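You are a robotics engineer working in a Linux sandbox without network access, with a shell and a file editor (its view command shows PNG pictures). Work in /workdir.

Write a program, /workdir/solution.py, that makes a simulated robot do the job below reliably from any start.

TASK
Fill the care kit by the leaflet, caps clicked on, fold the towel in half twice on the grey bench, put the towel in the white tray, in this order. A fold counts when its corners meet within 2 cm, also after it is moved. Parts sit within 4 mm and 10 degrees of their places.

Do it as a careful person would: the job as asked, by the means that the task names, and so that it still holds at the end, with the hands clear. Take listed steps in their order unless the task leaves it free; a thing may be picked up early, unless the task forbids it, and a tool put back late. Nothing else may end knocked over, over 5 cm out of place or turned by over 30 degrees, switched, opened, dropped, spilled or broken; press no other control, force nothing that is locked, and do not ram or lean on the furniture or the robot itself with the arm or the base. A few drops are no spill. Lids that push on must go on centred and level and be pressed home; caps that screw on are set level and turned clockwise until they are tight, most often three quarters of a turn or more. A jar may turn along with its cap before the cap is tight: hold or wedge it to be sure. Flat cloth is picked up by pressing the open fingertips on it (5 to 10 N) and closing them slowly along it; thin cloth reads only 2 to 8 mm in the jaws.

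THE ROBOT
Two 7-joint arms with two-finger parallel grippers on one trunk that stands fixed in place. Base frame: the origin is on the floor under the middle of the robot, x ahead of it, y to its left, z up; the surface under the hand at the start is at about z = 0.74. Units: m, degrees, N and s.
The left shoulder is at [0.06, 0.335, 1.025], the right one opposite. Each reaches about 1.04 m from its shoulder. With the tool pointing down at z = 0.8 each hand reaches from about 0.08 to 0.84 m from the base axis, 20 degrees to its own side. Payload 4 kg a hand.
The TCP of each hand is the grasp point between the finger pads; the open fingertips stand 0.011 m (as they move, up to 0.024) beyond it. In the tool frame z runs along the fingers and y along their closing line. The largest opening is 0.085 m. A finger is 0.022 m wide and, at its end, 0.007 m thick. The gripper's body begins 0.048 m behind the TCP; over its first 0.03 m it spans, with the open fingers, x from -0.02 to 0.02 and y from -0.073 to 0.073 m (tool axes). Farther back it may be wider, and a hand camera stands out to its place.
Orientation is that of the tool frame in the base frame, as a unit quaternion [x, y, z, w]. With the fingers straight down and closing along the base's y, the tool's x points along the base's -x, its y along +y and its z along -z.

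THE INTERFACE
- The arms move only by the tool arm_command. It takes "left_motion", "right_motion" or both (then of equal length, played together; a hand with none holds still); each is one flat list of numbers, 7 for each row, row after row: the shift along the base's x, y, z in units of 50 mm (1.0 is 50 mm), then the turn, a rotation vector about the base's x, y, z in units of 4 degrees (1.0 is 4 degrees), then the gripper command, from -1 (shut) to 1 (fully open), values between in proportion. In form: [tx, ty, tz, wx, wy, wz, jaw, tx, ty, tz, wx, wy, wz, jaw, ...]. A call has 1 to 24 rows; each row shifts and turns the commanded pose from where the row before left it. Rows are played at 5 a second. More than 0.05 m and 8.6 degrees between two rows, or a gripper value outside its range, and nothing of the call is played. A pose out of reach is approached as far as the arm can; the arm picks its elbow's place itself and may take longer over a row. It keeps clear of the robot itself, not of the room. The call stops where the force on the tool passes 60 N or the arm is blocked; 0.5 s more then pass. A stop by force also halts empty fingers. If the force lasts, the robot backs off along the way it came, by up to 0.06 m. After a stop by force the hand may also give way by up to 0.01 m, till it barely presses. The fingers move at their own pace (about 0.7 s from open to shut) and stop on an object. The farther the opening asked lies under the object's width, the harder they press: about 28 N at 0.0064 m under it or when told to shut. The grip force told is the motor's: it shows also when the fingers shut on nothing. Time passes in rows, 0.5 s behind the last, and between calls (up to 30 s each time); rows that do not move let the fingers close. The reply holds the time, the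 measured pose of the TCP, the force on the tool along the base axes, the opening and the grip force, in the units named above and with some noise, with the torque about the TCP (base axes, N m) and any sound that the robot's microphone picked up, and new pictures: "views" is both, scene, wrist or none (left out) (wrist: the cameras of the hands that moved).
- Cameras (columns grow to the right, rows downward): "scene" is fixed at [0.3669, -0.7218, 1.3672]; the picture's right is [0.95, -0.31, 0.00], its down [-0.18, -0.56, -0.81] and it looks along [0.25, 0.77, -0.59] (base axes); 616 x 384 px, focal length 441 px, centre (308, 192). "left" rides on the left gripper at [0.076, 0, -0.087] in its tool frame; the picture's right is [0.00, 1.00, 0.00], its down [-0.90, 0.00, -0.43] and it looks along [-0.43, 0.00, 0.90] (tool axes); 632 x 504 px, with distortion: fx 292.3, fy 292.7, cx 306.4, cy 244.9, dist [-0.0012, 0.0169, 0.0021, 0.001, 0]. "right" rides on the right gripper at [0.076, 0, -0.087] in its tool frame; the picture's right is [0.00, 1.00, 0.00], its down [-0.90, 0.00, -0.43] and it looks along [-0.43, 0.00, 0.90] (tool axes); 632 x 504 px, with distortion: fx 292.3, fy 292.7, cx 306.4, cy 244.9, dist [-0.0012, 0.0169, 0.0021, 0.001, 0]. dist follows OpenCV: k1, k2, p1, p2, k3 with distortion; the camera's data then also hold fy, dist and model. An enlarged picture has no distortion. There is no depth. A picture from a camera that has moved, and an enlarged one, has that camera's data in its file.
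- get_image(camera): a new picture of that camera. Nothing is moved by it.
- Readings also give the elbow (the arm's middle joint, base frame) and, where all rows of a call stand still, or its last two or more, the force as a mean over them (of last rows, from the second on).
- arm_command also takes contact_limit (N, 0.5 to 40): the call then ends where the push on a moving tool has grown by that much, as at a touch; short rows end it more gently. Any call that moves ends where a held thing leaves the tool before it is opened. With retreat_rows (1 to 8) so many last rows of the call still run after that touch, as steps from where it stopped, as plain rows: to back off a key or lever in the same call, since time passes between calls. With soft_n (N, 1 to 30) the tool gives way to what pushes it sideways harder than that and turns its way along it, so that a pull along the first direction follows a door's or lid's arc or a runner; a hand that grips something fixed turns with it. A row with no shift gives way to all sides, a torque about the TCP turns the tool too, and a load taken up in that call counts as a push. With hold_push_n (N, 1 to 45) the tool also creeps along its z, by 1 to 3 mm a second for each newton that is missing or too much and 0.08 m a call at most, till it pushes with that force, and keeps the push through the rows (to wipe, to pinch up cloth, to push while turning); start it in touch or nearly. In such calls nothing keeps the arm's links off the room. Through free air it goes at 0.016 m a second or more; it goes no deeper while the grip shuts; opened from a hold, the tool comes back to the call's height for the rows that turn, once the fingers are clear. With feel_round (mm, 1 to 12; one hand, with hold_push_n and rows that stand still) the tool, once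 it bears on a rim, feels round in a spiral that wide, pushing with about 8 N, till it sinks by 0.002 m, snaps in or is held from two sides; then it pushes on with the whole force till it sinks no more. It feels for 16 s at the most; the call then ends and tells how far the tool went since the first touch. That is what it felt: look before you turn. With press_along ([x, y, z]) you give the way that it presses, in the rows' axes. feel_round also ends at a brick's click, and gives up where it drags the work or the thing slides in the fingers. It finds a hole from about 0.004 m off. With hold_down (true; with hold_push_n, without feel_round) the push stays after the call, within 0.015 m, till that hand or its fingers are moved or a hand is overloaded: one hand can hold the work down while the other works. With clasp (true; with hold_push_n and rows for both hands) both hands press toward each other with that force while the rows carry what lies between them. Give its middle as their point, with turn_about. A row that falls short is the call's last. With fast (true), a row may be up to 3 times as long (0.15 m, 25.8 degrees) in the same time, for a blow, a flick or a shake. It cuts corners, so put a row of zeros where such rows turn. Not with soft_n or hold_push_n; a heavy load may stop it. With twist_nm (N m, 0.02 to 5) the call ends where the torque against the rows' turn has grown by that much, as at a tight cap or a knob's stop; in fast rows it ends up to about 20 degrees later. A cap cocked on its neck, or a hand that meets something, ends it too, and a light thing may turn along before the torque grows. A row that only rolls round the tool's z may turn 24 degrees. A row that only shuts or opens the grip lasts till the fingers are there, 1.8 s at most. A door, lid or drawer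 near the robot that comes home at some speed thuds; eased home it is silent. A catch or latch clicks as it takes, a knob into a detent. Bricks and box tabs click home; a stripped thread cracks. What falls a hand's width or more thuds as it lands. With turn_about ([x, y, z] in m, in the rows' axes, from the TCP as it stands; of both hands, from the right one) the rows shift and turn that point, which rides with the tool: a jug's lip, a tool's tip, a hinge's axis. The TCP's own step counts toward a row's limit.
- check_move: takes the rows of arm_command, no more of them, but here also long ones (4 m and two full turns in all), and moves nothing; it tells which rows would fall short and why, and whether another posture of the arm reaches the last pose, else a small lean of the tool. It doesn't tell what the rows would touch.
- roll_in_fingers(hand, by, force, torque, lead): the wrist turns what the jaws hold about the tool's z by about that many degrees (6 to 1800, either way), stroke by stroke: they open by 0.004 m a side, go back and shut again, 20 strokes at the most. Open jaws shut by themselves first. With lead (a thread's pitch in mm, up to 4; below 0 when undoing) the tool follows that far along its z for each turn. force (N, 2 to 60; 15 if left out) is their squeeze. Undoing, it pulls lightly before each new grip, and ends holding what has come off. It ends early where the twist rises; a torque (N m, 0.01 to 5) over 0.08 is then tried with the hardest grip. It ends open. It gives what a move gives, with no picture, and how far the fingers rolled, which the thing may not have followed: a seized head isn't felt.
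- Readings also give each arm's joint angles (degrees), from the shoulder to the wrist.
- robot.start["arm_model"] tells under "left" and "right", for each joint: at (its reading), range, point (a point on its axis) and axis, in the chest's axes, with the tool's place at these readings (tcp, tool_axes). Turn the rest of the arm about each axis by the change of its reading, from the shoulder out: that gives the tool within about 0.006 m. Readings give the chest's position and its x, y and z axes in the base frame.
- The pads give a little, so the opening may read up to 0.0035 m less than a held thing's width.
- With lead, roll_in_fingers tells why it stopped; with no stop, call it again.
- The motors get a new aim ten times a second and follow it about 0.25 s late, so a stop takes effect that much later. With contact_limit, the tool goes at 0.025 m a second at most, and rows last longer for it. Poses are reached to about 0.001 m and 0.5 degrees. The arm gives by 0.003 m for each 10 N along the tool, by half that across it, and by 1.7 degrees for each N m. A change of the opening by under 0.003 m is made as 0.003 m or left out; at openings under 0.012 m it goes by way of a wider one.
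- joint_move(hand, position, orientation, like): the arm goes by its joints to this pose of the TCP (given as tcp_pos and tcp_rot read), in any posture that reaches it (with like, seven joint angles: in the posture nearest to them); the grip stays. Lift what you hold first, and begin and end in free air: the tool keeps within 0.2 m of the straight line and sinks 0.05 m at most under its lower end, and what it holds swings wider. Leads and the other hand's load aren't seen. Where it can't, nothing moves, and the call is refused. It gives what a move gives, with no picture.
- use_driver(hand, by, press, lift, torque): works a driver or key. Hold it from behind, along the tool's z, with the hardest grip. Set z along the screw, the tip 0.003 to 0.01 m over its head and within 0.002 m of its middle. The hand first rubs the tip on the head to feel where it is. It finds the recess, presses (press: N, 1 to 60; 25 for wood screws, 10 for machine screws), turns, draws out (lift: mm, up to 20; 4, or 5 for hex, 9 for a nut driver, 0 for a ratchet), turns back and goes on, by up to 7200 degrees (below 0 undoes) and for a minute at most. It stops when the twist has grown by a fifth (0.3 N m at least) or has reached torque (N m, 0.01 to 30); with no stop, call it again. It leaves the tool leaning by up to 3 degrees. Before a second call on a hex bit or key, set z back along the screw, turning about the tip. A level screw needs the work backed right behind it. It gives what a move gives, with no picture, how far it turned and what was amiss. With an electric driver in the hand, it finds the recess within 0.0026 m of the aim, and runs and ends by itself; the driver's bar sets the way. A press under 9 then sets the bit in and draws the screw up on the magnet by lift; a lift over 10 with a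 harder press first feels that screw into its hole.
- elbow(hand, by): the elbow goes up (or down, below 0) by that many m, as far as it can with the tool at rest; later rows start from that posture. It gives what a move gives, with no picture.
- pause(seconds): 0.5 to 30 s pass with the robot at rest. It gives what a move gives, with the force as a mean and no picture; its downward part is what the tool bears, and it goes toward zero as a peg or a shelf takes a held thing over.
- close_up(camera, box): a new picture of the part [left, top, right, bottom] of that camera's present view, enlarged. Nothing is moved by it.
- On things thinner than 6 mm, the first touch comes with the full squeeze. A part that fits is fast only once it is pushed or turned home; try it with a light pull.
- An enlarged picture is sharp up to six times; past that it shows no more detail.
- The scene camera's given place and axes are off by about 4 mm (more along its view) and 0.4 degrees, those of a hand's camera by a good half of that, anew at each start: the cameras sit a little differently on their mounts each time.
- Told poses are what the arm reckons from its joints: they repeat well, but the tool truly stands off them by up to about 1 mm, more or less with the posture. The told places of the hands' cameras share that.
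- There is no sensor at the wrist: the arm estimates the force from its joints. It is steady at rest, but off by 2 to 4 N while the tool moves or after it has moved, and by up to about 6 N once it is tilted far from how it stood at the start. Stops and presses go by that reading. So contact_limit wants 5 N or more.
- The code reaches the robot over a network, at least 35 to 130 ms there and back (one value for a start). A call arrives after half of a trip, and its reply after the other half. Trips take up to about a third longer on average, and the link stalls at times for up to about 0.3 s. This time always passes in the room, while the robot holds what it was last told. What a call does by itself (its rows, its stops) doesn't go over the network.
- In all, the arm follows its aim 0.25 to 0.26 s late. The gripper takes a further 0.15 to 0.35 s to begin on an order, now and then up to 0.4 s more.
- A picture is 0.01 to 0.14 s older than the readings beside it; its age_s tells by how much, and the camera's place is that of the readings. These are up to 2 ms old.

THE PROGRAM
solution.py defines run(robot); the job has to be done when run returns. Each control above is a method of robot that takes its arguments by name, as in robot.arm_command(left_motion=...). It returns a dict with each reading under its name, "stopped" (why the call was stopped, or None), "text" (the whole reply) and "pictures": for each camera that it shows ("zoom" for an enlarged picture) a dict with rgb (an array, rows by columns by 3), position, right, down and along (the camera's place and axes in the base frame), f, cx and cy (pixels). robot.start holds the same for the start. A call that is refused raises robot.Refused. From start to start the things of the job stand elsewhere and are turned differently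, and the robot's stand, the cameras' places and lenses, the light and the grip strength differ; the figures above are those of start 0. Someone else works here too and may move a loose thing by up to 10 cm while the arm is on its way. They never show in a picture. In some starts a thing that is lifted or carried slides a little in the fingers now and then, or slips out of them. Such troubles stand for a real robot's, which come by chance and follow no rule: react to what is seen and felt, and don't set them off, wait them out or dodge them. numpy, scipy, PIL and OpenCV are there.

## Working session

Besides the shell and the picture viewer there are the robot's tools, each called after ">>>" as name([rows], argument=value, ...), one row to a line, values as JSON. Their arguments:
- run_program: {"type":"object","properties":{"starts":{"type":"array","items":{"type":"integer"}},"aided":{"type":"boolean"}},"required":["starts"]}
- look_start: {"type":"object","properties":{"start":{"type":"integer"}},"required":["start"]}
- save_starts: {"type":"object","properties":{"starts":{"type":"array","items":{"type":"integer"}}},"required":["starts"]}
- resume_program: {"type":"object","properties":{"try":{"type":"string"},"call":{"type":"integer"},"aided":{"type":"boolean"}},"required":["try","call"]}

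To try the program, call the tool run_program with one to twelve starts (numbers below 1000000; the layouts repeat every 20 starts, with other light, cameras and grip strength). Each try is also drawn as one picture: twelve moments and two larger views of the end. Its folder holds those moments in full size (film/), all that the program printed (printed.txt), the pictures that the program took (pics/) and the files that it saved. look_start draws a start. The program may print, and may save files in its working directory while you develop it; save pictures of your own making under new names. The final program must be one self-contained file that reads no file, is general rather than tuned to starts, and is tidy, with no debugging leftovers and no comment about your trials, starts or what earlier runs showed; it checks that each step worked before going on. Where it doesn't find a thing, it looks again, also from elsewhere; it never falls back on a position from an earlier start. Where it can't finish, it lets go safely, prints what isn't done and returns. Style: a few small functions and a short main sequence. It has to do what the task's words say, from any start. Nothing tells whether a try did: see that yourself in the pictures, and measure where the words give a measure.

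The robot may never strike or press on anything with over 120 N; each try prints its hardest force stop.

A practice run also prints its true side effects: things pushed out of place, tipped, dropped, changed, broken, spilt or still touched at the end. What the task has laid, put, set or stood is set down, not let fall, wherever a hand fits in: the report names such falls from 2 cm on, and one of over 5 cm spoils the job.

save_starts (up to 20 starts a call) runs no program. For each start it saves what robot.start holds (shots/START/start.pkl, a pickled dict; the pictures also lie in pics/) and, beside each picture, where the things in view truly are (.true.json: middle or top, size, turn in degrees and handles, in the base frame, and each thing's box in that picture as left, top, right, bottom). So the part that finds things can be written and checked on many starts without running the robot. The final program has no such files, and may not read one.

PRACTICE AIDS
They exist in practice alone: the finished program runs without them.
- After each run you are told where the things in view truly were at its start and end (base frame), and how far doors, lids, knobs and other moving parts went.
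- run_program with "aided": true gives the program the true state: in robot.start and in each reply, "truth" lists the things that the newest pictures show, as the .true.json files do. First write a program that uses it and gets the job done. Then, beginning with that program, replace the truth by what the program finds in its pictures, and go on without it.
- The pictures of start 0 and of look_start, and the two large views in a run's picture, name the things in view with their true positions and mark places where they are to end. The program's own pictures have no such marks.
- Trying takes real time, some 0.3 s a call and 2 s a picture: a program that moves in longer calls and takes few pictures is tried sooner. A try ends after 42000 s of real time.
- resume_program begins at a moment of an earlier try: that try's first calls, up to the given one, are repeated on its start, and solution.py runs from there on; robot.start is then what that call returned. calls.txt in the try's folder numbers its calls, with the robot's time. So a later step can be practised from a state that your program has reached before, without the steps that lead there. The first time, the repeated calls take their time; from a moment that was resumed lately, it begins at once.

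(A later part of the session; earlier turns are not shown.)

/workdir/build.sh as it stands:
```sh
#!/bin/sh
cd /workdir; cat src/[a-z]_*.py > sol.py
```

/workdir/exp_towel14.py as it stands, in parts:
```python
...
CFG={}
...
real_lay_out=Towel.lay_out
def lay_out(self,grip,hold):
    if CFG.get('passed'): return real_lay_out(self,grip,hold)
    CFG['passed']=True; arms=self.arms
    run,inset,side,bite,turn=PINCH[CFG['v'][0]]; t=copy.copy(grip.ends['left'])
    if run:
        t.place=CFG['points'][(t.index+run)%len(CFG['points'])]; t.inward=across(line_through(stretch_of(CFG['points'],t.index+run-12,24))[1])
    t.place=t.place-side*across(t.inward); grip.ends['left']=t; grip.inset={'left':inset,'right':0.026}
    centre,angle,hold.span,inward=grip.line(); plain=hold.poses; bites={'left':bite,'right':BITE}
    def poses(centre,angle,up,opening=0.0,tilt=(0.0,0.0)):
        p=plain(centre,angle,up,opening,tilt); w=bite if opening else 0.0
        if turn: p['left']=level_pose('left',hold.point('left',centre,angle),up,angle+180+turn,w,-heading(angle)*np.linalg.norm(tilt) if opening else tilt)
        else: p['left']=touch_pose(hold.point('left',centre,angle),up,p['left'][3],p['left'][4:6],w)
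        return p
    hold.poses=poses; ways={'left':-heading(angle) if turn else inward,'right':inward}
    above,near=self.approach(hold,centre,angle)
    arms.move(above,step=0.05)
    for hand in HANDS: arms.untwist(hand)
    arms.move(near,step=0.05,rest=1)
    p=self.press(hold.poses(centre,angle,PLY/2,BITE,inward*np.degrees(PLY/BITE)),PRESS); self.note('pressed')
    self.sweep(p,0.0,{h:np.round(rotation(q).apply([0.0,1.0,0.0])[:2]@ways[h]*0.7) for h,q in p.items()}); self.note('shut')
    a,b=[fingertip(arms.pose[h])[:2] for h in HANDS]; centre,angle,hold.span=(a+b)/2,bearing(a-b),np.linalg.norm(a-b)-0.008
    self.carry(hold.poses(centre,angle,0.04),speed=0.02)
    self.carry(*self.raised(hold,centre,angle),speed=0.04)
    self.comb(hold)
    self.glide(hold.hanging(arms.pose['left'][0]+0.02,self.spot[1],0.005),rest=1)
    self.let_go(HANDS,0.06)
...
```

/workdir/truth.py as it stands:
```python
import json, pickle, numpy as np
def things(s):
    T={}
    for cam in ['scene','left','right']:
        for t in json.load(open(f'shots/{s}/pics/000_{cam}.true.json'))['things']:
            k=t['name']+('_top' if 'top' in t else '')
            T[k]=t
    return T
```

```bash
cd /workdir && cat src/c_towel.py src/e_main.py; cat smoke_towel.py
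```

```text
# ---------------------------------------------------------------- the towel

TOWEL_SIDE = 0.297
PLY = 0.0012
PRESS = 9.0
BITE = 0.044
OVERHANG = 0.027
TILT, FLAT = 45.0, 72.0
AHEAD, DEPTH = 0.028, 0.022
LIP = 0.003
CLEAR_OF_EDGE = ((0.05, 0.09, 40), (0.065, 0.03, FLAT), (0.055, -0.04, 90))
WEDGE = ((0.001, -0.04, 100), (0.001, -0.024, 100), (0.008, -0.014, 100), (0.008, -0.006, 100), (0.0, 0.0, 100), (0.0, 0.001, FLAT))
PEEL = ((0.03, 0.005, 0.035, 45, 0), (0.12, 0.01, 0.055, 5, 8), (0.27, 0.015, 0.06, -30, 12), (0.45, 0.015, 0.075, -35, 8),
        (0.63, 0.015, 0.09, -25, 0), (0.8, 0.02, 0.075, -40, 0), (0.95, 0.02, 0.04, -40, 0), (1.0, 0.015, 0.018, -40, 0), (1.0, 0.0, 0.014, -40, 0))
EDGE_GRIPS = {1: (AHEAD, OVERHANG, 0.0), 2: (0.058, OVERHANG, 0.0), 4: (0.048, 0.037, -8.0)}
STACK_GRIP = (0.018, 0.026)
THICKNESS = {1: (0.0008, 0.00215), 2: (0.0021, 0.006), 4: (0.0036, 0.008)}
X, Y = np.eye(2)


class Spoilt(Exception):
    """The towel is not held or does not lie as it should."""


def bench_edges(corner, camera):
    """The bench's front and left edges, from the corner where they meet; from outside, its side would confuse."""
    x, y = to_frame(corner, camera)
    run = np.linspace(0.01, 0.4, 60)
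    return [(0, -s, BENCH_Z, 1, 0) for s in run[:60 if x > 0 else 1]] + [(s, 0, BENCH_Z, 0, -1) for s in run[:60 if y < 0 else 1]]


def find_bench(picture):
    """The bench's front left corner as a frame, or None."""
    plan = Plan((0.4, 0.3), 0.45, 0.004, BENCH_Z)
    pale = np.clip((plan.draw(picture, balanced(picture)[..., 2].copy()) - 0.55) / 0.25, 0, 1)
    clear = ndimage.minimum_filter(in_view(picture, project(picture, plan.points)), 7)
    front, left = [clear * sign * ndimage.gaussian_filter(pale, 1.0, order=order) for sign, order in ((1, (1, 0)), (-1, (0, 1)))]
    strength = np.minimum(ndimage.uniform_filter1d(front, 31, axis=1, origin=15), ndimage.uniform_filter1d(left, 31, axis=0, origin=-15))
    return np.r_[plan.place(np.unravel_index(strength.argmax(), strength.shape)), 0.0] if strength.max() > 0.1 else None


def warmth(picture, white=None):
    rgb = balanced(picture, white)
    return np.log(rgb[..., 0] / rgb[..., 2])


def towel_mask(picture, white=None):
    """The orange patches of a picture with their paler sheen, but without the wooden floor."""
    warm = warmth(picture, white)
    core = cv2.erode((warm > 0.85).astype(np.uint8), np.ones((3, 3))) > 0
    mask = core.copy()
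    for level in (0.7, 0.55, 0.42, 0.3):
        labels, count = ndimage.label(warm > level)
        sizes = np.bincount(labels.ravel())
        share = np.bincount(labels[mask], minlength=count + 1) / np.maximum(sizes, 1)
        share[0] = 0.0
        mask |= share[labels] > (0.2 if level > 0.6 else 0.65)
    return mask.astype(np.float32)


def lowest_point(picture, white, place, reach):
    """The pixel of the towel's lowest point in a picture, within reach of a place."""
    scale = picture["f"] / np.linalg.norm(place - picture["position"])
    labels = ndimage.label(towel_mask(picture, white), np.ones((3, 3)))[0]
    pixels = np.argwhere((labels > 0) & (np.bincount(labels.ravel())[labels] > 300))[:, ::-1] + 0.5
    pixels = pixels[np.linalg.norm(pixels - project(picture, place), axis=1) < reach * scale]
    if not len(pixels):
        raise Spoilt("no corner hangs from the left hand")
    return pixels[pixels[:, 1] > pixels[:, 1].max() - 0.001 * scale].mean(axis=0) + [0.0, 0.001 * scale]


def outline(plan, mask):
    """The outline of the largest patch, counter-clockwise, one point a millimetre, and its area."""
    contours, _ = cv2.findContours((mask > 0.5).astype(np.uint8), cv2.RETR_EXTERNAL, cv2.CHAIN_APPROX_NONE)
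    if not contours:
        return None, 0.0
    points = plan.place(max(contours, key=cv2.contourArea)[:, 0, ::-1])
    area = 0.5 * np.sum(points[:, 0] * np.roll(points[:, 1], -1) - points[:, 1] * np.roll(points[:, 0], -1))
    points = ndimage.gaussian_filter1d(points[::1 if area > 0 else -1], 1.5, axis=0, mode="wrap")
    points = np.vstack([points, points[:1]])
    run = np.r_[0, np.cumsum(np.linalg.norm(np.diff(points, axis=0), axis=1))]
    even = np.arange(0, max(run[-1], 0.002), 0.001)
    return np.stack([np.interp(even, run, points[:, k]) for k in (0, 1)], axis=1), abs(area)


def line_through(points):
    """A point and the direction of the best line, and the points' scatter about it."""
    middle = points.mean(axis=0)
    direction = np.linalg.svd(points - middle, full_matrices=False)[2][0]
    direction *= np.sign(direction @ (points[-1] - points[0])) or 1.0
    return middle, direction, np.std((points - middle) @ across(direction))


def crossing(p, u, q, v):
    return p + u * ((q - p) @ across(v)) / (u @ across(v))


class Tip:
    """A convex bend of the outline, with how much it looks like a corner of the towel."""

    def __init__(self, points, index):
        self.index = index
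        before = line_through(stretch_of(points, index - 45, 40))
        after = line_through(stretch_of(points, index + 6, 40))
        self.angle = 180.0 - wrap(bearing(after[1]) - bearing(before[1]))
        self.inward = unit(across(before[1]) + across(after[1]))
        self.place = points[index]
        self.quality = 0.0
        if 50 < self.angle < 135:
            apex = crossing(*before[:2], *after[:2])
            gap = np.linalg.norm(apex - points[index])
            self.quality = np.exp(-0.5 * (((self.angle - 90) / 14) ** 2 + (max(gap - 0.003, 0) / 0.004) ** 2
                                          + (max(before[2], after[2]) / 0.0015) ** 2))
            if gap < 0.006:
                self.place = apex


def tips(points):
    if points is None or len(points) < 100:
        return []
    ahead, behind = np.roll(points, -16, axis=0) - points, points - np.roll(points, 16, axis=0)
    turn = np.degrees(np.arctan2(behind[:, 0] * ahead[:, 1] - behind[:, 1] * ahead[:, 0], (ahead * behind).sum(axis=1)))
    peaks = (turn == ndimage.maximum_filter1d(turn, 31, mode="wrap")) & (turn > 28)
    return [Tip(points, int(i)) for i in np.flatnonzero(peaks)]


def tip_near(points, place, inward, reach):
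    """The outermost tip of an outline near a place, or None."""
    found = [t for t in tips(points) if t.inward @ inward > 0.7 and np.linalg.norm(t.place - place) < reach]
    print("   corner", [((t.place * 1000).round().tolist(), round(t.angle), round(float(t.quality), 2)) for t in found])
    return min(found, key=lambda t: t.place @ inward, default=None)


def stretch_of(points, first, count):
    """So many points of the outline from the first on, backward if the count is negative."""
    return points.take(range(first, first + count, np.sign(count)), axis=0, mode="wrap")


def bulge(points):
    """How far a stretch of the outline strays from its chord."""
    return np.abs((points - points[0]) @ across(unit(points[-1] - points[0]))).max()


def near_corners(points, found):
    """The near left and near right corners, if a whole edge runs between them and the right side edge is straight; else None."""
    for right in found:
        if 68 < right.angle < 100 and right.quality > 0.3 and abs(bearing(right.inward) - 45) < 30 \
                and bulge(stretch_of(points, right.index, 110)) < 0.008:
            for left in found:
                run, span = (right.index - left.index) % len(points), np.linalg.norm(left.place - right.place)
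                if 0.272 < span < 0.31 and run < 325 and 60 < left.angle < 115 and bulge(stretch_of(points, left.index, run)) < 0.03:
                    return [Corner(h, t.place, wrap(bearing(t.inward) + SIDE[h] * 45)) for h, t in zip(HANDS, (left, right))]
    return None


def outermost(points, corner, reach):
    """The point of the outline that lies farthest out at a corner, within reach of it, and how much of the corner is missing there."""
    axes = np.array([corner.point(1, 0), corner.point(0, 1)]) - corner.place
    near = [] if points is None else points[np.linalg.norm(points - corner.place, axis=1) < reach]
    if not len(near):
        raise Spoilt("a corner is not where it should be")
    place = near[(near @ axes.sum(axis=0)).argmin()]
    local = (points - place) @ axes.T
    edges = [local[(np.abs(local[:, k] - 0.055) < 0.025) & (local[:, 1 - k] < 0.02), 1 - k] for k in (0, 1)]
    return place, -0.707 * sum(np.median(edge) for edge in edges if len(edge))


def grips(points, found, combed):
    """Pairs of tips to lift the towel by, each with its worth; from the first to the second the towel is on the left.
    A whole edge is best. A corner and a point of one of its edges bring a whole edge out; once the towel is combed,
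    its nearest tip is a corner. A heap is taken by its longest, sharpest lobes."""
    middle, area = points.mean(axis=0), cv2.contourArea(points.astype(np.float32))
    for a in found:
        for b in found:
            run, span = (b.index - a.index) % len(points), np.linalg.norm(b.place - a.place)
            if 0.25 < span < 0.325 and run < 350 and bulge(stretch_of(points, a.index, run)) < 0.025 and area > 0.05 \
                    and max(abs(a.angle - 90), abs(b.angle - 90)) < 28 and max(a.quality, b.quality) > 0.3:
                yield 3 + a.quality + b.quality - abs(span - TOWEL_SIDE) / 0.04, a, b
            elif 0.08 < span and run < len(points) / 2:
                lobes = sum(min(np.linalg.norm(t.place - middle), 0.13) - max(t.angle, 45) / 1000 for t in (a, b))
                yield 10 * lobes - 5 * span - 0.6, a, b
        trailing = combed and a.angle < 115 and a.place[0] < points[:, 0].min() + 0.005
        for way in (1, -1) * int(trailing or a.quality > 0.35):
            arm = next((n for n in range(60, 260, 5) if bulge(stretch_of(points, a.index, way * n)) > 0.004 + 3e-5 * n), 260)
            if arm > 125 or trailing:
                b = Tip(points, (a.index + way * np.clip(arm - 20, 115, 210)) % len(points))
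                b.inward, b.quality = 0.707 * across(way * unit(b.place - a.place)), 0.0
                yield (1 + 0.5 * max(a.quality, trailing) + arm / 400 + 0.15 * (b.place[1] > a.place[1]), *(a, b)[::way])


def ranked(points, found, combed):
    """The grips with their worth, the best first. The near edge, which was combed last, is the likeliest to be clean."""
    options = []
    for worth, a, b in grips(points, found, combed):
        for grip in (Grip(a, b, 1.0), Grip(b, a, -1.0)):
            _, angle, _, inward = grip.line()
            options += [(worth + 0.3 * inward[0] * (worth > 1) - 0.02 * abs(angle - 90) / 90, grip)] * int(abs(angle - 90) < 115)
    return sorted(options, key=lambda option: -option[0])


def quad(points):
    """The outline's outermost points toward its four corners: near left, near right, far left, far right."""
    turn = cv2.minAreaRect((points * 1000).astype(np.float32))[2]
    ahead = heading((turn + 45) % 90 - 45)
    return np.array([points[np.argmax(points @ (x * ahead + y * across(ahead)))] for x in (-1, 1) for y in (1, -1)])


def touch_pose(xy, up, yaw, lean, opening):
    """The pose with the lowest edge of the fingertips up above the bench at xy."""
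    p = pose(at_height(xy, BENCH_Z + up), yaw, lean, opening)
    return changed(p, 0.009 * np.sin(np.radians(np.linalg.norm(lean))) * UP - finger_length(opening) * rotation(p).apply(UP))


def level_pose(hand, xy, up, yaw, opening=0.0, lean=(0.0, 0.0)):
    """The touch pose, leant further as the arm's reach needs; open fingertips stay level."""
    away = unit(xy - SHOULDER[hand][:2])
    p = within_reach(hand, touch_pose(xy, up, yaw, lean, opening), heading(yaw) * np.sign(heading(yaw) @ away) if opening else away)
    return touch_pose(xy, up, yaw, p[4:6], opening)


def pad_pose(corner, layers):
    """The left hand with its open fingertips just inside a near left corner of so many layers: one behind the other,
    or, to turn the folded towel, on both sides of its diagonal."""
    if layers == 4:
        return level_pose("left", corner.point(0.068, 0.074), layers * PLY, 135 + corner.angle, OPEN)
    p = touch_pose(corner.point(0.06, 0.047), layers * PLY, 270 + corner.angle, (0.0, 0.0), OPEN)
    return within_reach("left", p, heading(corner.angle))


def fingertip(p, side=0.0):
    """The point between the fingertips or, with a side, the end of that pad."""
    return p[:3] + rotation(p).apply([0.0, side * p[6] / 2, finger_length(p[6])])


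def opened(p, opening, side=0.0):
    """The pose with another opening in which that fingertip keeps its place."""
    new = changed(p, opening=opening)
    return changed(new, fingertip(p, side) - fingertip(new, side))


def face_pose(hand, xy, up, angle, opening=0.0, tilt=TILT, roll=0.0, back=0.0):
    """The hand at its own side of the towel, whose side edges run at angle, with the fingers leant inward
    by tilt and backward by back. The end of the lower pad is up above the bench at xy."""
    p = pose(UP, 180 + angle + SIDE[hand] * roll, tilt * heading(angle - SIDE[hand] * 90) - back * heading(angle), opening)
    return changed(p, at_height(xy, BENCH_Z + up) - fingertip(p, -SIDE[hand]))


def eased(hand, poses_of):
    """The poses that poses_of gives for the least backward lean at which the arm is at ease in them all."""
    options = map(poses_of, sorted(range(-20, 40), key=abs))
    return next((poses for poses in options if all(at_ease(hand, p) for p in poses)), poses_of(0))


def easy_face_pose(hand, xy, up, angle, tilt=TILT, roll=0.0, back=0.0):
    return eased(hand, lambda more: [face_pose(hand, xy, up, angle, 0.0, tilt, roll, back + more)])[0]


class Corner:
    """A near corner of the towel on a hand's side."""

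    def __init__(self, hand, place, angle):
        self.hand, self.place, self.angle = hand, place, angle

    def point(self, ahead, inward):
        return self.place + ahead * heading(self.angle) + inward * heading(self.angle - SIDE[self.hand] * 90)


class Grip:
    """A tip for each hand. The towel lies to the right of the line from the right hand to the left one, if the way is 1."""
    inset = {"left": 0.026, "right": 0.026}

    def __init__(self, left, right, way):
        self.ends, self.way = {"left": left, "right": right}, way

    def line(self):
        """Centre, angle and span of two pinches just inside the tips, and the direction into the towel."""
        left, right = [t.place + self.inset[h] * t.inward for h, t in self.ends.items()]
        return (left + right) / 2, 90 + wrap(bearing(left - right) - 90), np.linalg.norm(left - right), -self.way * across(unit(left - right))


# ---------------------------------------------------------------- the job

def fold_and_stow(towel, kit, undone):
    """Fold the towel twice and lay it in the tray. What goes wrong is put down and begun anew."""
    towel.survey_bench()
    for _ in range(4):
        undone[:] = STEPS[1:]
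        try:
            towel.first_fold(towel.take_edge(*towel.spread()))
            corners = towel.second_fold()
            undone.pop(0)
            tray = kit.locate_tray()
            towel.hand_over(towel.pick_folded(corners))
            towel.lay_in(tray)
            return undone.clear()
        except Spoilt as trouble:
            print("Beginning anew:", trouble)
            towel.put_down()
    raise Failed("the towel went wrong again and again")


def run(robot):
    arms = Arms(robot)
    kit, towel, undone = Kit(arms), Towel(arms), list(STEPS)
    try:
        kit.fill()
        fold_and_stow(towel, kit, undone)
    except (Failed, robot.Refused) as why:
        print(f"Not done: {', '.join(undone)} ({why}).")
import sys; sys.path.insert(0,'/workdir'); import os, importlib, builtins
import numpy as np, fake, sol, dev
os.environ['SMOKE']='1'; ex=importlib.import_module(sys.argv[1])
from sol import *
from truth import things
play=Arms.play; worst=[]
def body(q):
    w=q[6]/2; pts=[]
    for z,x,y in((finger_length(q[6]),0.011,w+0.007),(0.0,0.011,w+0.009),(-0.02,0.014,w+0.02),(-0.035,0.018,w+0.03),(-0.05,0.02,max(w+0.03,0.05)),(-0.075,0.02,0.065),(-0.1,0.038,0.06)):
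        pts+=[(a*x,b*y,z) for a in(-1,0,1) for b in(-1,1)]+([(a*x,0,z) for a in(-1,1)] if z<-0.04 else [(a*x,b*w,z) for a in(-1,1) for b in(-1,1)])
    for z in np.arange(-0.12,-0.36,-0.03): pts+=[(0.046*np.cos(a),0.046*np.sin(a),z) for a in np.arange(0,6.28,0.6)]
    pts+=[(x,y,z) for x in(0.06,0.095) for y in(-0.025,0,0.025) for z in(-0.08,-0.12)]
    return q[:3]+rotation(q).apply(pts)
gaps={}; lows={}
def p(self,paths,**o):
    for k in range(len(next(iter(paths.values())))):
        a,b=[body(paths[h][k] if h in paths else self.pose[h]) for h in HANDS]
        d=np.linalg.norm(a[:,None]-b,axis=-1).min()
        if d<0.04 and not o.get('contact_limit'): gaps[TAG[0]]=min(gaps.get(TAG[0],1),round(float(d),3))
        bx,by=dev.BENCH[dev.start_no()%20]
        for h,c in(('l',a),('r',b)):
            c=c[(c[:,0]>bx-0.396)&(c[:,1]<by+0.6425)]
            if len(c) and c[:,2].min()<0.742: lows[TAG[0]+h]=min(lows.get(TAG[0]+h,1),round(float(c[:,2].min())-0.74,3))
    if o.get('contact_limit')==5: paths={h:v[:1] for h,v in paths.items()}
    for h,v in paths.items():
        for q in v:
            L=stretch(h,q)
            if stretch(h,q,-UPPER_ARM*UP)<0.33 and np.linalg.norm(q[4:6])>40: worst.append((TAG[0]+'^',h,round(float(stretch(h,q,-UPPER_ARM*UP)),3)))
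            if L<0.255 or L>0.722: worst.append((TAG[0],h,round(float(L),3)))
    return play(self,paths,**o)
Arms.play=p; TAG=['']
sol.lowest_point=lambda p,w,place,r:project(p,place)
def rect(lo,hi):
    lo,hi=np.array(lo),np.array(hi); plan=Plan((lo+hi)/2,0.3,0.001,0.74); return outline(plan,((plan.points[...,:2]>lo)&(plan.points[...,:2]<hi)).all(axis=-1).astype(float))
def shape(self,picture,centre,half):
    import inspect
    fn=[f.function for f in inspect.stack()[1:5]]; x=self.spot[0]-0.136; y=self.spot[1]
    if 'locate' in fn:
        self.k=getattr(self,'k',0)+1
        return rect(self.spot-[0.1,0.12],self.spot+[0.1,0.12]) if self.k==1 else rect((x,y-0.148),(x+0.28,y+0.148))
    if 'take_over_edge' in fn and 'pick_folded' not in fn:
        x0=max(0.31,self.front+0.05,x)
        return rect((x0,self.left-0.27),(x0+0.15,self.left+0.027))
    x=max(0.31,self.front+0.05,x)
    if 'pick_folded' in fn and 'find' not in fn:
        c=np.array([x,self.left+0.037]); plan=Plan(c,0.3,0.001,0.74); q=to_frame(np.r_[c,-98.],plan.points)
        return outline(plan,((q>0)&(q<0.148)).all(axis=-1).astype(float))
    if 'pick_folded' in fn: return rect((x,self.left-0.265),(x+0.148,self.left-0.117))
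    if 'second_fold' in fn: return rect((x,y-0.148),(x+0.148,y+0.148)) if ('look' in fn or 'find' in fn) else rect((x,self.left-0.265),(x+0.148,self.left-0.117))
    return rect((x,y-0.148),(x+0.28,y+0.148))
Towel.shape=shape
for k in THICKNESS: THICKNESS[k]=(0,1)
real_note=Towel.note
def nt(self,tag,value=None):
    TAG[0]=tag
    if os.getcwd().endswith('start0'): real_note(self,tag,value)
Towel.note=nt
def bench(self):
    bx,by=dev.BENCH[dev.start_no()%20]; self.front,self.left=bx-0.396,by+0.6425
    self.spot=np.array([np.clip(0.36,self.front+0.035,self.front+0.085)+TOWEL_SIDE/2,self.left-0.17])
Towel.survey_bench=bench
def fill(self): self.tray=TRAY
if not os.environ.get('NOKIT'): Kit.fill=fill
Kit.follow_tray=lambda s,p:True
for n in map(int,sys.argv[2:]):
    os.chdir('/workdir'); T=things(n); tr=T['white tray']
    for yaw in (tr['yaw'],tr['yaw']+180):
        f=np.r_[tr['centre'][:2],yaw]
        if to_frame(f,T['blue mist cap']['centre'])[1]<0: TRAY=f
    os.makedirs(f'/tmp/fake_start{n}',exist_ok=True); os.chdir(f'/tmp/fake_start{n}')
    f=fake.Fake(n); dev.LOG=open('log.txt','w'); worst.clear(); gaps.clear(); lows.clear()
    ex.run(f)
    w={}
    for tag,h,L in worst: w.setdefault((tag,h),[]).append(L)
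    builtins.print(n,f.n,round(f.r['t']),{k:(min(v),max(v)) for k,v in w.items()},'GAPS',gaps,'LOW',lows,TAG)
```

```bash
cd /workdir && cat src/a_base.py
```

```text
"""Fill the care kit, fold the towel twice and lay it in the tray."""
import itertools

import cv2
import numpy as np
from scipy import ndimage
from scipy.optimize import least_squares
from scipy.spatial.transform import Rotation

HANDS = ("left", "right")
SIDE = {"left": 1.0, "right": -1.0}
SHOULDER = {"left": np.array([0.06, 0.335, 1.025]), "right": np.array([0.06, -0.335, 1.025])}
WRIST_TO_TCP = 0.31
ARM_FOLDED, ARM_REACH = 0.262, 0.715
UPPER_ARM, FOREARM = 0.42, 0.315
OPEN = 0.085
BENCH_Z = 0.74
CAMERA_IN_TOOL = np.array([0.076, 0.0, -0.087])
CAMERA_PITCH = 25.5
UP = np.array([0.0, 0.0, 1.0])
FINGERS_DOWN = Rotation.from_quat([0.0, 1.0, 0.0, 0.0])
FELL_SHORT = "the arm fell short"
STEPS = ("fill the kit", "fold the towel twice", "put the towel in the tray")


class Failed(Exception):
    """A step of the job cannot be finished."""


# ---------------------------------------------------------------- geometry

def unit(v):
    return np.asarray(v, float) / max(np.linalg.norm(v), 1e-9)


def heading(degrees):
    return np.array([np.cos(np.radians(degrees)), np.sin(np.radians(degrees))])


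def bearing(v):
    return float(np.degrees(np.arctan2(v[1], v[0])))


def wrap(degrees):
    return (degrees + 180.0) % 360.0 - 180.0


def across(v):
    return np.array([-v[1], v[0]])


def from_frame(frame, xy):
    """Base-frame places of points that are given in a frame (x, y, yaw)."""
    xy = np.asarray(xy, float)
    return frame[:2] + xy[..., :1] * heading(frame[2]) + xy[..., 1:2] * heading(frame[2] + 90)


def to_frame(frame, xy):
    return (np.asarray(xy)[..., :2] - frame[:2]) @ np.array([heading(frame[2]), heading(frame[2] + 90)]).T


def at_height(xy, z):
    xy = np.asarray(xy, float)[..., :2]
    return np.concatenate([xy, np.broadcast_to(z, xy.shape[:-1])[..., None]], axis=-1)


# ---------------------------------------------------------------- motion
# A pose is [x, y, z, yaw, lean x, lean y, opening]. The yaw is not wrapped, so that it also
# says which way round the wrist turns; at 180 the camera is on the far side of the hand.
# The lean is the horizontal direction, in degrees, that the fingers point to.

def pose(position, yaw, lean=(0.0, 0.0), opening=OPEN):
    return np.array([*position, yaw, *lean, opening], float)


def changed(p, shift=(0.0, 0.0, 0.0), z=None, opening=None):
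    p = p.copy()
    p[:3] += shift
    p[2] = p[2] if z is None else z
    p[6] = p[6] if opening is None else opening
    return p


def rotation(p):
    lean = Rotation.from_rotvec([p[5], -p[4], 0.0], degrees=True)
    return lean * Rotation.from_euler("z", p[3], degrees=True) * FINGERS_DOWN


def finger_length(opening):
    """How far the fingertips stand beyond the TCP; the linkage pushes them out as it shuts."""
    return np.sqrt(0.0575 ** 2 - (opening / 2 - 0.0055) ** 2) - 0.033


def easy_yaw(hand, xy):
    """The yaw at which the last joint is in the middle of its range."""
    return 180.0 + bearing(np.asarray(xy)[:2] - SHOULDER[hand][:2])


def stretch(hand, p, shifts=0.0):
    """Distance from the shoulder to the wrist, also with the pose shifted."""
    return np.linalg.norm(p[:3] + shifts - WRIST_TO_TCP * rotation(p).apply(UP) - SHOULDER[hand], axis=-1)


def at_ease(hand, p):
    """Whether the arm reaches a pose without standing its upper arm on end."""
    return ARM_FOLDED + 0.01 < stretch(hand, p) < ARM_REACH and stretch(hand, p, -UPPER_ARM * UP) > FOREARM + 0.03


def within_reach(hand, p, outward=None):
    """The pose, with the fingers leant away from the shoulder or toward it as far as the arm needs."""
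    p = p.copy()
    outward = unit(p[:2] - SHOULDER[hand][:2]) if outward is None else outward
    for _ in range(45):
        p[4:6] += outward * (int(stretch(hand, p) > ARM_REACH) - int(stretch(hand, p) < ARM_FOLDED))
    return p


def rows(start, path):
    """The rows of arm_command that lead from a pose through the poses of a path."""
    numbers = []
    for last, p in zip([start, *path], path):
        turn = (rotation(p) * rotation(last).inv()).as_rotvec(degrees=True)
        numbers += [*(p[:3] - last[:3]) / 0.05, *turn / 4, np.clip(2 * p[6] / OPEN - 1, -1, 1)]
    return [float(v) for v in numbers]


class Arms:
    """Keeps the commanded pose of both hands and turns poses into rows."""

    def __init__(self, robot):
        self.robot = robot
        self.reply = robot.start
        self.pose = {}
        self.mount = {hand: np.zeros(6) for hand in HANDS}
        for hand in HANDS:
            yaw = easy_yaw(hand, self.position(hand)) - SIDE[hand] * self.reply[hand + "_joint angles"][6]
            self.pose[hand] = pose(self.position(hand), yaw, opening=min(self.width(hand), OPEN))
            self.sync(hand)

    def position(self, hand):
        return np.array(self.reply[hand + "_tcp_pos"])

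    def force(self, hand):
        return np.array(self.reply[hand + "_force"])

    def width(self, hand):
        return self.reply[hand + "_gripper_width"]

    def sync(self, hand):
        """Take the measured pose as the commanded one."""
        old = self.pose[hand]
        turn = Rotation.from_quat(self.reply[hand + "_tcp_rot"])
        along = turn.apply(UP)
        lean = unit(along[:2]) * np.degrees(np.arccos(min(-along[2], 1.0)))
        rest = rotation(pose(UP, 0.0, lean)).inv() * turn
        yaw = -bearing(rest.apply([1.0, 0.0, 0.0]))
        self.pose[hand] = pose(self.position(hand), old[3] + wrap(yaw - old[3]), lean, old[6])

    def send(self, paths, options):
        """One call with a pose a row for each hand in paths. Returns why it did not get to their end, if so."""
        self.reply = self.robot.arm_command(**{h + "_motion": rows(self.pose[h], path) for h, path in paths.items()}, **options)
        self.pose.update({h: path[-1].copy() for h, path in paths.items()})
        why = self.reply["stopped"] or (FELL_SHORT if any(map(self.astray, paths)) else None)
        for hand in paths if why else ():
            self.sync(hand)
        return why

    def play(self, paths, **options):
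        """Play paths of any length; an arm that falls short gets a second try."""
        for first in range(0, len(next(iter(paths.values()))), 24):
            part = {h: path[first:first + 24] for h, path in paths.items()}
            why = self.send(part, options)
            if why == FELL_SHORT:
                print("   short", {h: ((self.pose[h] - path[-1])[:6] * [1000, 1000, 1000, 1, 1, 1]).round().tolist() for h, path in part.items()})
                again = self.lines([{h: path[-1] for h, path in part.items()}], 0.03, 2)
                why = self.send({h: path[:24] for h, path in again.items()}, options)
            if why:
                return why
        return None

    def astray(self, hand):
        """Whether the hand is off its commanded pose without pressing on something."""
        turn = Rotation.from_quat(self.reply[hand + "_tcp_rot"]) * rotation(self.pose[hand]).inv()
        off = np.linalg.norm(self.position(hand) - self.pose[hand][:3]) > 0.008 or turn.magnitude() > np.radians(6)
        return off and np.linalg.norm(self.force(hand)) < 9

    def lines(self, goals, step, rest):
        """Paths that go straight through the goals, each a dict of poses by hand, then stand for rest rows."""
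        paths = {hand: [self.pose[hand]] for hand in goals[0]}
        for goal in goals:
            spans = [np.abs(goal[hand] - path[-1]) for hand, path in paths.items()]
            count = max(max(np.linalg.norm(s[:3]) / step, (s[3] + np.linalg.norm(s[4:6])) / 8.4) for s in spans)
            for hand, path in paths.items():
                path += list(np.linspace(path[-1], goal[hand], max(int(np.ceil(count - 1e-6)), 1) + 1)[1:])
        return {hand: path[1:] + path[-1:] * rest for hand, path in paths.items()}

    def move(self, *goals, step=0.04, rest=0, **options):
        return self.play(self.lines(goals, step, rest), **options)

    def go(self, hand, *poses, **options):
        return self.move(*[{hand: p} for p in poses], **options)

    def reaches(self, *goals):
        """Whether the hands could go straight through the goals, eight at the most."""
        motions = {}
        for hand in goals[0]:
            nodes = [self.pose[hand]] + [goal[hand] for goal in goals]
            motions[hand + "_motion"] = rows(nodes[0], [p for a, b in zip(nodes, nodes[1:]) for p in np.linspace(a, b, 4)[1:]])
        try:
            self.checked = self.robot.check_move(**motions)["text"]
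            return "short" not in self.checked
        except self.robot.Refused:
            return False

    def twisted(self, hand):
        """Whether the arm has wound itself round its shoulder or has turned its wrist over."""
        joints, p = self.reply[hand + "_joint angles"], self.pose[hand]
        toward = -SIDE[hand] * bearing(p[:3] - WRIST_TO_TCP * rotation(p).apply(UP) - SHOULDER[hand])
        return joints[1] < 0 or abs(joints[0] - toward) > 75 or joints[5] < 0

    def untwist(self, hand, p=None):
        """If the arm is twisted, go by its joints to a pose, or to the present one, in the usual posture."""
        if not self.twisted(hand):
            return
        p = self.pose[hand] if p is None else p
        wrist = p[:3] - WRIST_TO_TCP * rotation(p).apply(UP)
        like = [-SIDE[hand] * bearing(wrist - SHOULDER[hand]) - 15, 25, -25, 100, 10, 60, SIDE[hand] * (easy_yaw(hand, wrist) - p[3])]
        print("untwist", hand, self.reply[hand + "_joint angles"])
        try:
            self.reply = self.robot.joint_move(hand=hand, position=p[:3].tolist(), orientation=rotation(p).as_quat().tolist(),
                                               like=[float(np.clip(j, -170, 170)) for j in like])
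        except self.robot.Refused as why:
            print("   now refused", why)
            return
        print("   now", self.reply[hand + "_joint angles"], self.reply["t"])
        self.pose[hand] = changed(p, opening=self.pose[hand][6])
        self.sync(hand)

    def seen(self, hand):
        """The hand's picture from the end of the last move."""
        picture = self.reply.get("pictures", {}).get(hand) or self.robot.get_image(camera=hand)["pictures"][hand]
        return remounted(picture, self.mount[hand])

    def close_up(self, hand, picture, point, half):
        """An enlarged picture of what lies within half of a point in the hand's present picture."""
        size = np.clip(half * picture["f"] / np.linalg.norm(point - picture["position"]), 40, 200) * np.array([1.25, 1.0])
        middle = np.clip(project(picture, point), size, picture["rgb"].shape[1::-1] - size)
        reply = self.robot.close_up(camera=hand, box=[int(v) for v in (*middle - size, *middle + size)])
        return remounted(reply["pictures"]["zoom"], self.mount[hand])


# ---------------------------------------------------------------- pictures

def project(picture, points):
    """Pixels of points in the base frame."""
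    d = np.asarray(points, float) - picture["position"]
    depth = np.maximum(d @ picture["along"], 1e-3)
    x, y = d @ picture["right"] / depth, d @ picture["down"] / depth
    if "dist" in picture:
        k1, k2, p1, p2, k3 = picture["dist"]
        r2 = np.minimum(x * x + y * y, 4.0)
        gain = 1 + r2 * (k1 + r2 * (k2 + r2 * k3))
        x, y = (x * gain + 2 * p1 * x * y + p2 * (r2 + 2 * x * x),
                y * gain + p1 * (r2 + 2 * y * y) + 2 * p2 * x * y)
    return np.stack([picture["cx"] + picture["f"] * x, picture["cy"] + picture.get("fy", picture["f"]) * y], axis=-1)


def triangulate(pictures, pixels, guess):
    """The point that is seen at a pixel of each picture, and by how much the lines of sight miss it."""
    def misses(point):
        return np.concatenate([(project(p, point) - pixel) / p["f"] * np.linalg.norm(guess - p["position"]) for p, pixel in zip(pictures, pixels)])

    fit = least_squares(misses, guess, method="lm")
    return fit.x, np.abs(fit.fun).max()


def sample(image, pixels, outside=0.0):
    """Values of an image at pixels (rows by columns by 2) that count from the picture's corner."""
    pixels = (pixels - 0.5).astype(np.float32)
    return cv2.remap(image, pixels[..., 0], pixels[..., 1], cv2.INTER_LINEAR,
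                     borderMode=cv2.BORDER_CONSTANT, borderValue=[outside] * 4)


class Plan:
    """A square grid on a level plane; the first index runs along x, the second along y."""

    def __init__(self, centre, half, cell, z):
        self.cell, self.z = cell, z
        self.size = 2 * int(round(half / cell)) + 1
        self.origin = np.asarray(centre, float)[:2] - cell * (self.size // 2)
        self.points = at_height(self.place(np.moveaxis(np.indices((self.size, self.size)), 0, -1)), z)

    def place(self, index):
        return self.origin + self.cell * np.asarray(index)

    def index(self, xy):
        return (np.asarray(xy)[..., :2] - self.origin) / self.cell

    def draw(self, picture, image, outside=0.0):
        return sample(image, project(picture, self.points), outside)


def remounted(picture, mount):
    """The picture with its camera shifted and turned in its own axes."""
    axes = np.array([picture["right"], picture["down"], picture["along"]])
    right, down, along = Rotation.from_rotvec(mount[3:]).as_matrix().T @ axes
    return dict(picture, position=picture["position"] + mount[:3] @ axes, right=right, down=down, along=along)


def in_view(picture, pixels):
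    """Which pixels lie in the picture and clear of the fingers."""
    rows, columns = picture["rgb"].shape[:2]
    fingers = (pixels[..., 1] > picture["cy"] + 25) & ("dist" in picture)
    return (pixels > 2).all(axis=-1) & (pixels < [columns - 2, rows - 2]).all(axis=-1) & ~fingers


def steps_seen(picture, frame, model, reach):
    """Where the steps from dark to light of a model (rows of x, y, z and the way to the light side) are seen:
    model points, pixels and normals in m a pixel. Also how many of the model's points were in view."""
    model = np.array(model)
    points = at_height(from_frame(frame, model), model[:, 2])
    outward = at_height(from_frame(frame * [0, 0, 1], model[:, 3:]), 0.0)
    offsets = np.linspace(-reach, reach, 41)
    lines = project(picture, points[:, None] + offsets[:, None] * outward[:, None])
    rise = np.gradient(sample(cv2.GaussianBlur(picture["rgb"].mean(axis=2), (0, 0), 0.7), lines), offsets, axis=1)
    peak = rise.argmax(axis=1)
    weight = np.maximum(rise - 0.5 * rise.max(axis=1, keepdims=True), 0) * (np.abs(offsets - offsets[peak, None]) < 0.0015)
    found = points + outward * (weight @ offsets / (weight.sum(axis=1) + 1e-9))[:, None]
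    pixels = project(picture, found)
    tangent = project(picture, found + 0.001 * np.cross(outward, UP)) - pixels
    scale = np.linalg.norm(found - picture["position"], axis=1) / picture["f"] / (np.linalg.norm(tangent, axis=1) + 1e-9)
    visible = in_view(picture, lines).all(axis=1)
    seen = visible & (peak > 1) & (peak < 39) & (rise.max(axis=1) > 12 * np.percentile(picture["rgb"][::8, ::8], 80))
    return model[seen, :3], pixels[seen], (tangent[:, ::-1] * [-1, 1] * scale[:, None])[seen], visible.sum()


def fit_edges(model_of, pictures, frame, mount, reach):
    """The frame of a thing with straight edges, the camera's mounting error (refined only from
    several pictures), and the share of the edges in view that agree with them."""
    steps = np.diag([0.001, 0.001, 0.4, 0.001, 0.001, 0.001, 0.003, 0.003, 0.003])[:9 if len(pictures) > 1 else 3]
    state = np.r_[frame, mount]
    for width in (reach, max(reach / 2, 0.003), 0.003, 0.002):
        edges = [steps_seen(remounted(p, state[3:]), state[:3], model_of(state[:3], p["position"]), width) for p in pictures]

        def gaps(trial):
            return 1000 * np.concatenate([
                ((project(remounted(picture, trial[3:]), at_height(from_frame(trial, model), model[:, 2])) - pixels) * normals).sum(axis=1)
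                for picture, (model, pixels, normals, _) in zip(pictures, edges)])

        def misfit(change):
            trial, soft = state + change @ steps, 200 * width
            return np.r_[soft * np.arctan(gaps(trial) / soft), 0.2 * change[:3], 500 * trial[3:6], 400 * trial[6:]]

        state = state + least_squares(misfit, np.zeros(len(steps)), max_nfev=15).x @ steps
    return state[:3], state[3:], np.sum(np.abs(gaps(state)) < 1.5) / (sum(edge[3] for edge in edges) + 15)


def bench_colour(picture):
    """The colour of the commonest plain, nearly grey surface in a picture."""
    rgb = cv2.GaussianBlur(picture["rgb"].astype(np.float32), (0, 0), 2)[::4, ::4].reshape(-1, 3) + 4
    tint = np.log(rgb[:, [0, 2]] / rgb[:, [1]])
    grey = (np.abs(tint).max(axis=1) < 0.28) & (rgb[:, 1] > 0.5 * np.percentile(rgb[:, 1], 90))
    if grey.sum() < 50:
        return np.full(3, 160.0)
    votes, *edges = np.histogram2d(*tint[grey].T, bins=56, range=[[-0.28, 0.28]] * 2)
    peak = np.unravel_index(ndimage.gaussian_filter(votes, 1.0).argmax(), votes.shape)
    mode = np.array([edge[k] + 0.005 for edge, k in zip(edges, peak)])
    return np.median(rgb[grey & (np.abs(tint - mode).max(axis=1) < 0.04)], axis=0)


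def balanced(picture, white=None, blur=0.8):
    """The picture's colours relative to the bench's."""
    rgb = cv2.GaussianBlur(picture["rgb"].astype(np.float32), (0, 0), blur) + 4
    return (rgb / (bench_colour(picture) if white is None else white)).astype(np.float32)


def view_pose(hand, target, distance, yaw, lean=0.0, off_axis=0.0, opening=OPEN):
    """A pose whose camera has the target off_axis degrees above the middle of its picture.
    The fingers lean toward the camera's side by lean degrees."""
    p = pose(UP, yaw, -lean * heading(yaw), opening)
    angle = np.radians(CAMERA_PITCH - off_axis)
    p[:3] = target - rotation(p).apply(CAMERA_IN_TOOL + distance * np.array([-np.sin(angle), 0.0, np.cos(angle)]))
    return p
```

```bash
cd /workdir && python3 - <<'E'
s=open('exp_towel14.py').read()
s=s.replace("def lay_out(self,grip,hold):\n    if CFG.get('passed')","def lay_out(self,grip,hold):\n    CFG['towel']=self\n    if CFG.get('passed')")
open('exp_towel14.py','w').write(s)
E
./build.sh; NOKIT=1 timeout 500 python3 smoke_towel.py exp_towel14 0 1 2 3 10 6 2>&1 | tail -20; cp exp_towel14.py solution.py
```

```text
0 98 210 {} GAPS {'rightgrip': 0.037, 'offered': 0.013, 'right off': 0.015} LOW {'look area 0.0471l': -0.004, 'look area 0.0471r': -0.004, 'pressedl': -0.009, 'pressedr': -0.007, 'shutl': -0.001, 'shutr': -0.002, 'findl': -0.006, 'FOLD2l': 0.0} ['END']
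1 99 210 {} GAPS {'rightgrip': 0.037, 'offered': 0.013, 'right off': 0.015} LOW {'look area 0.0473l': -0.004, 'look area 0.0473r': -0.004, 'pressedl': -0.008, 'pressedr': -0.007, 'shutl': -0.002, 'shutr': -0.002, 'findl': -0.006, 'FOLD2l': 0.0} ['END']
2 99 213 {} GAPS {'rightgrip': 0.037, 'offered': 0.013, 'right off': 0.015} LOW {'look area 0.0473l': -0.004, 'look area 0.0473r': -0.004, 'pressedl': -0.007, 'pressedr': -0.007, 'shutl': -0.001, 'shutr': -0.001, 'findl': -0.006, 'FOLD2l': 0.0} ['END']
3 99 213 {} GAPS {'pressed': 0.03, 'shut': 0.03, 'lifted': 0.031, 'drawn': 0.031, 'rightgrip': 0.037, 'offered': 0.013, 'right off': 0.015} LOW {'look area 0.0473l': -0.004, 'look area 0.0473r': -0.004, 'pressedl': -0.007, 'pressedr': -0.007, 'shutl': -0.001, 'shutr': -0.002, 'findl': -0.006, 'FOLD2l': 0.0} ['END']
10 99 213 {} GAPS {'rightgrip': 0.037, 'offered': 0.013, 'right off': 0.015} LOW {'look area 0.0471l': -0.004, 'look area 0.0471r': -0.004, 'pressedl': -0.007, 'pressedr': -0.007, 'shutl': -0.001, 'shutr': -0.001, 'findl': -0.006, 'FOLD2l': 0.0} ['END']
6 100 212 {} GAPS {'look area 0.0471': 0.03, 'pressed': 0.015, 'shut': 0.011, 'lifted': 0.011, 'drawn': 0.013, 'rightgrip': 0.037, 'offered': 0.013, 'right off': 0.015} LOW {'look area 0.0471l': -0.004, 'look area 0.0471r': -0.004, 'pressedl': -0.007, 'pressedr': -0.008, 'shutl': -0.001, 'shutr': -0.002, 'findl': -0.006, 'FOLD2l': 0.0} ['END']
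```

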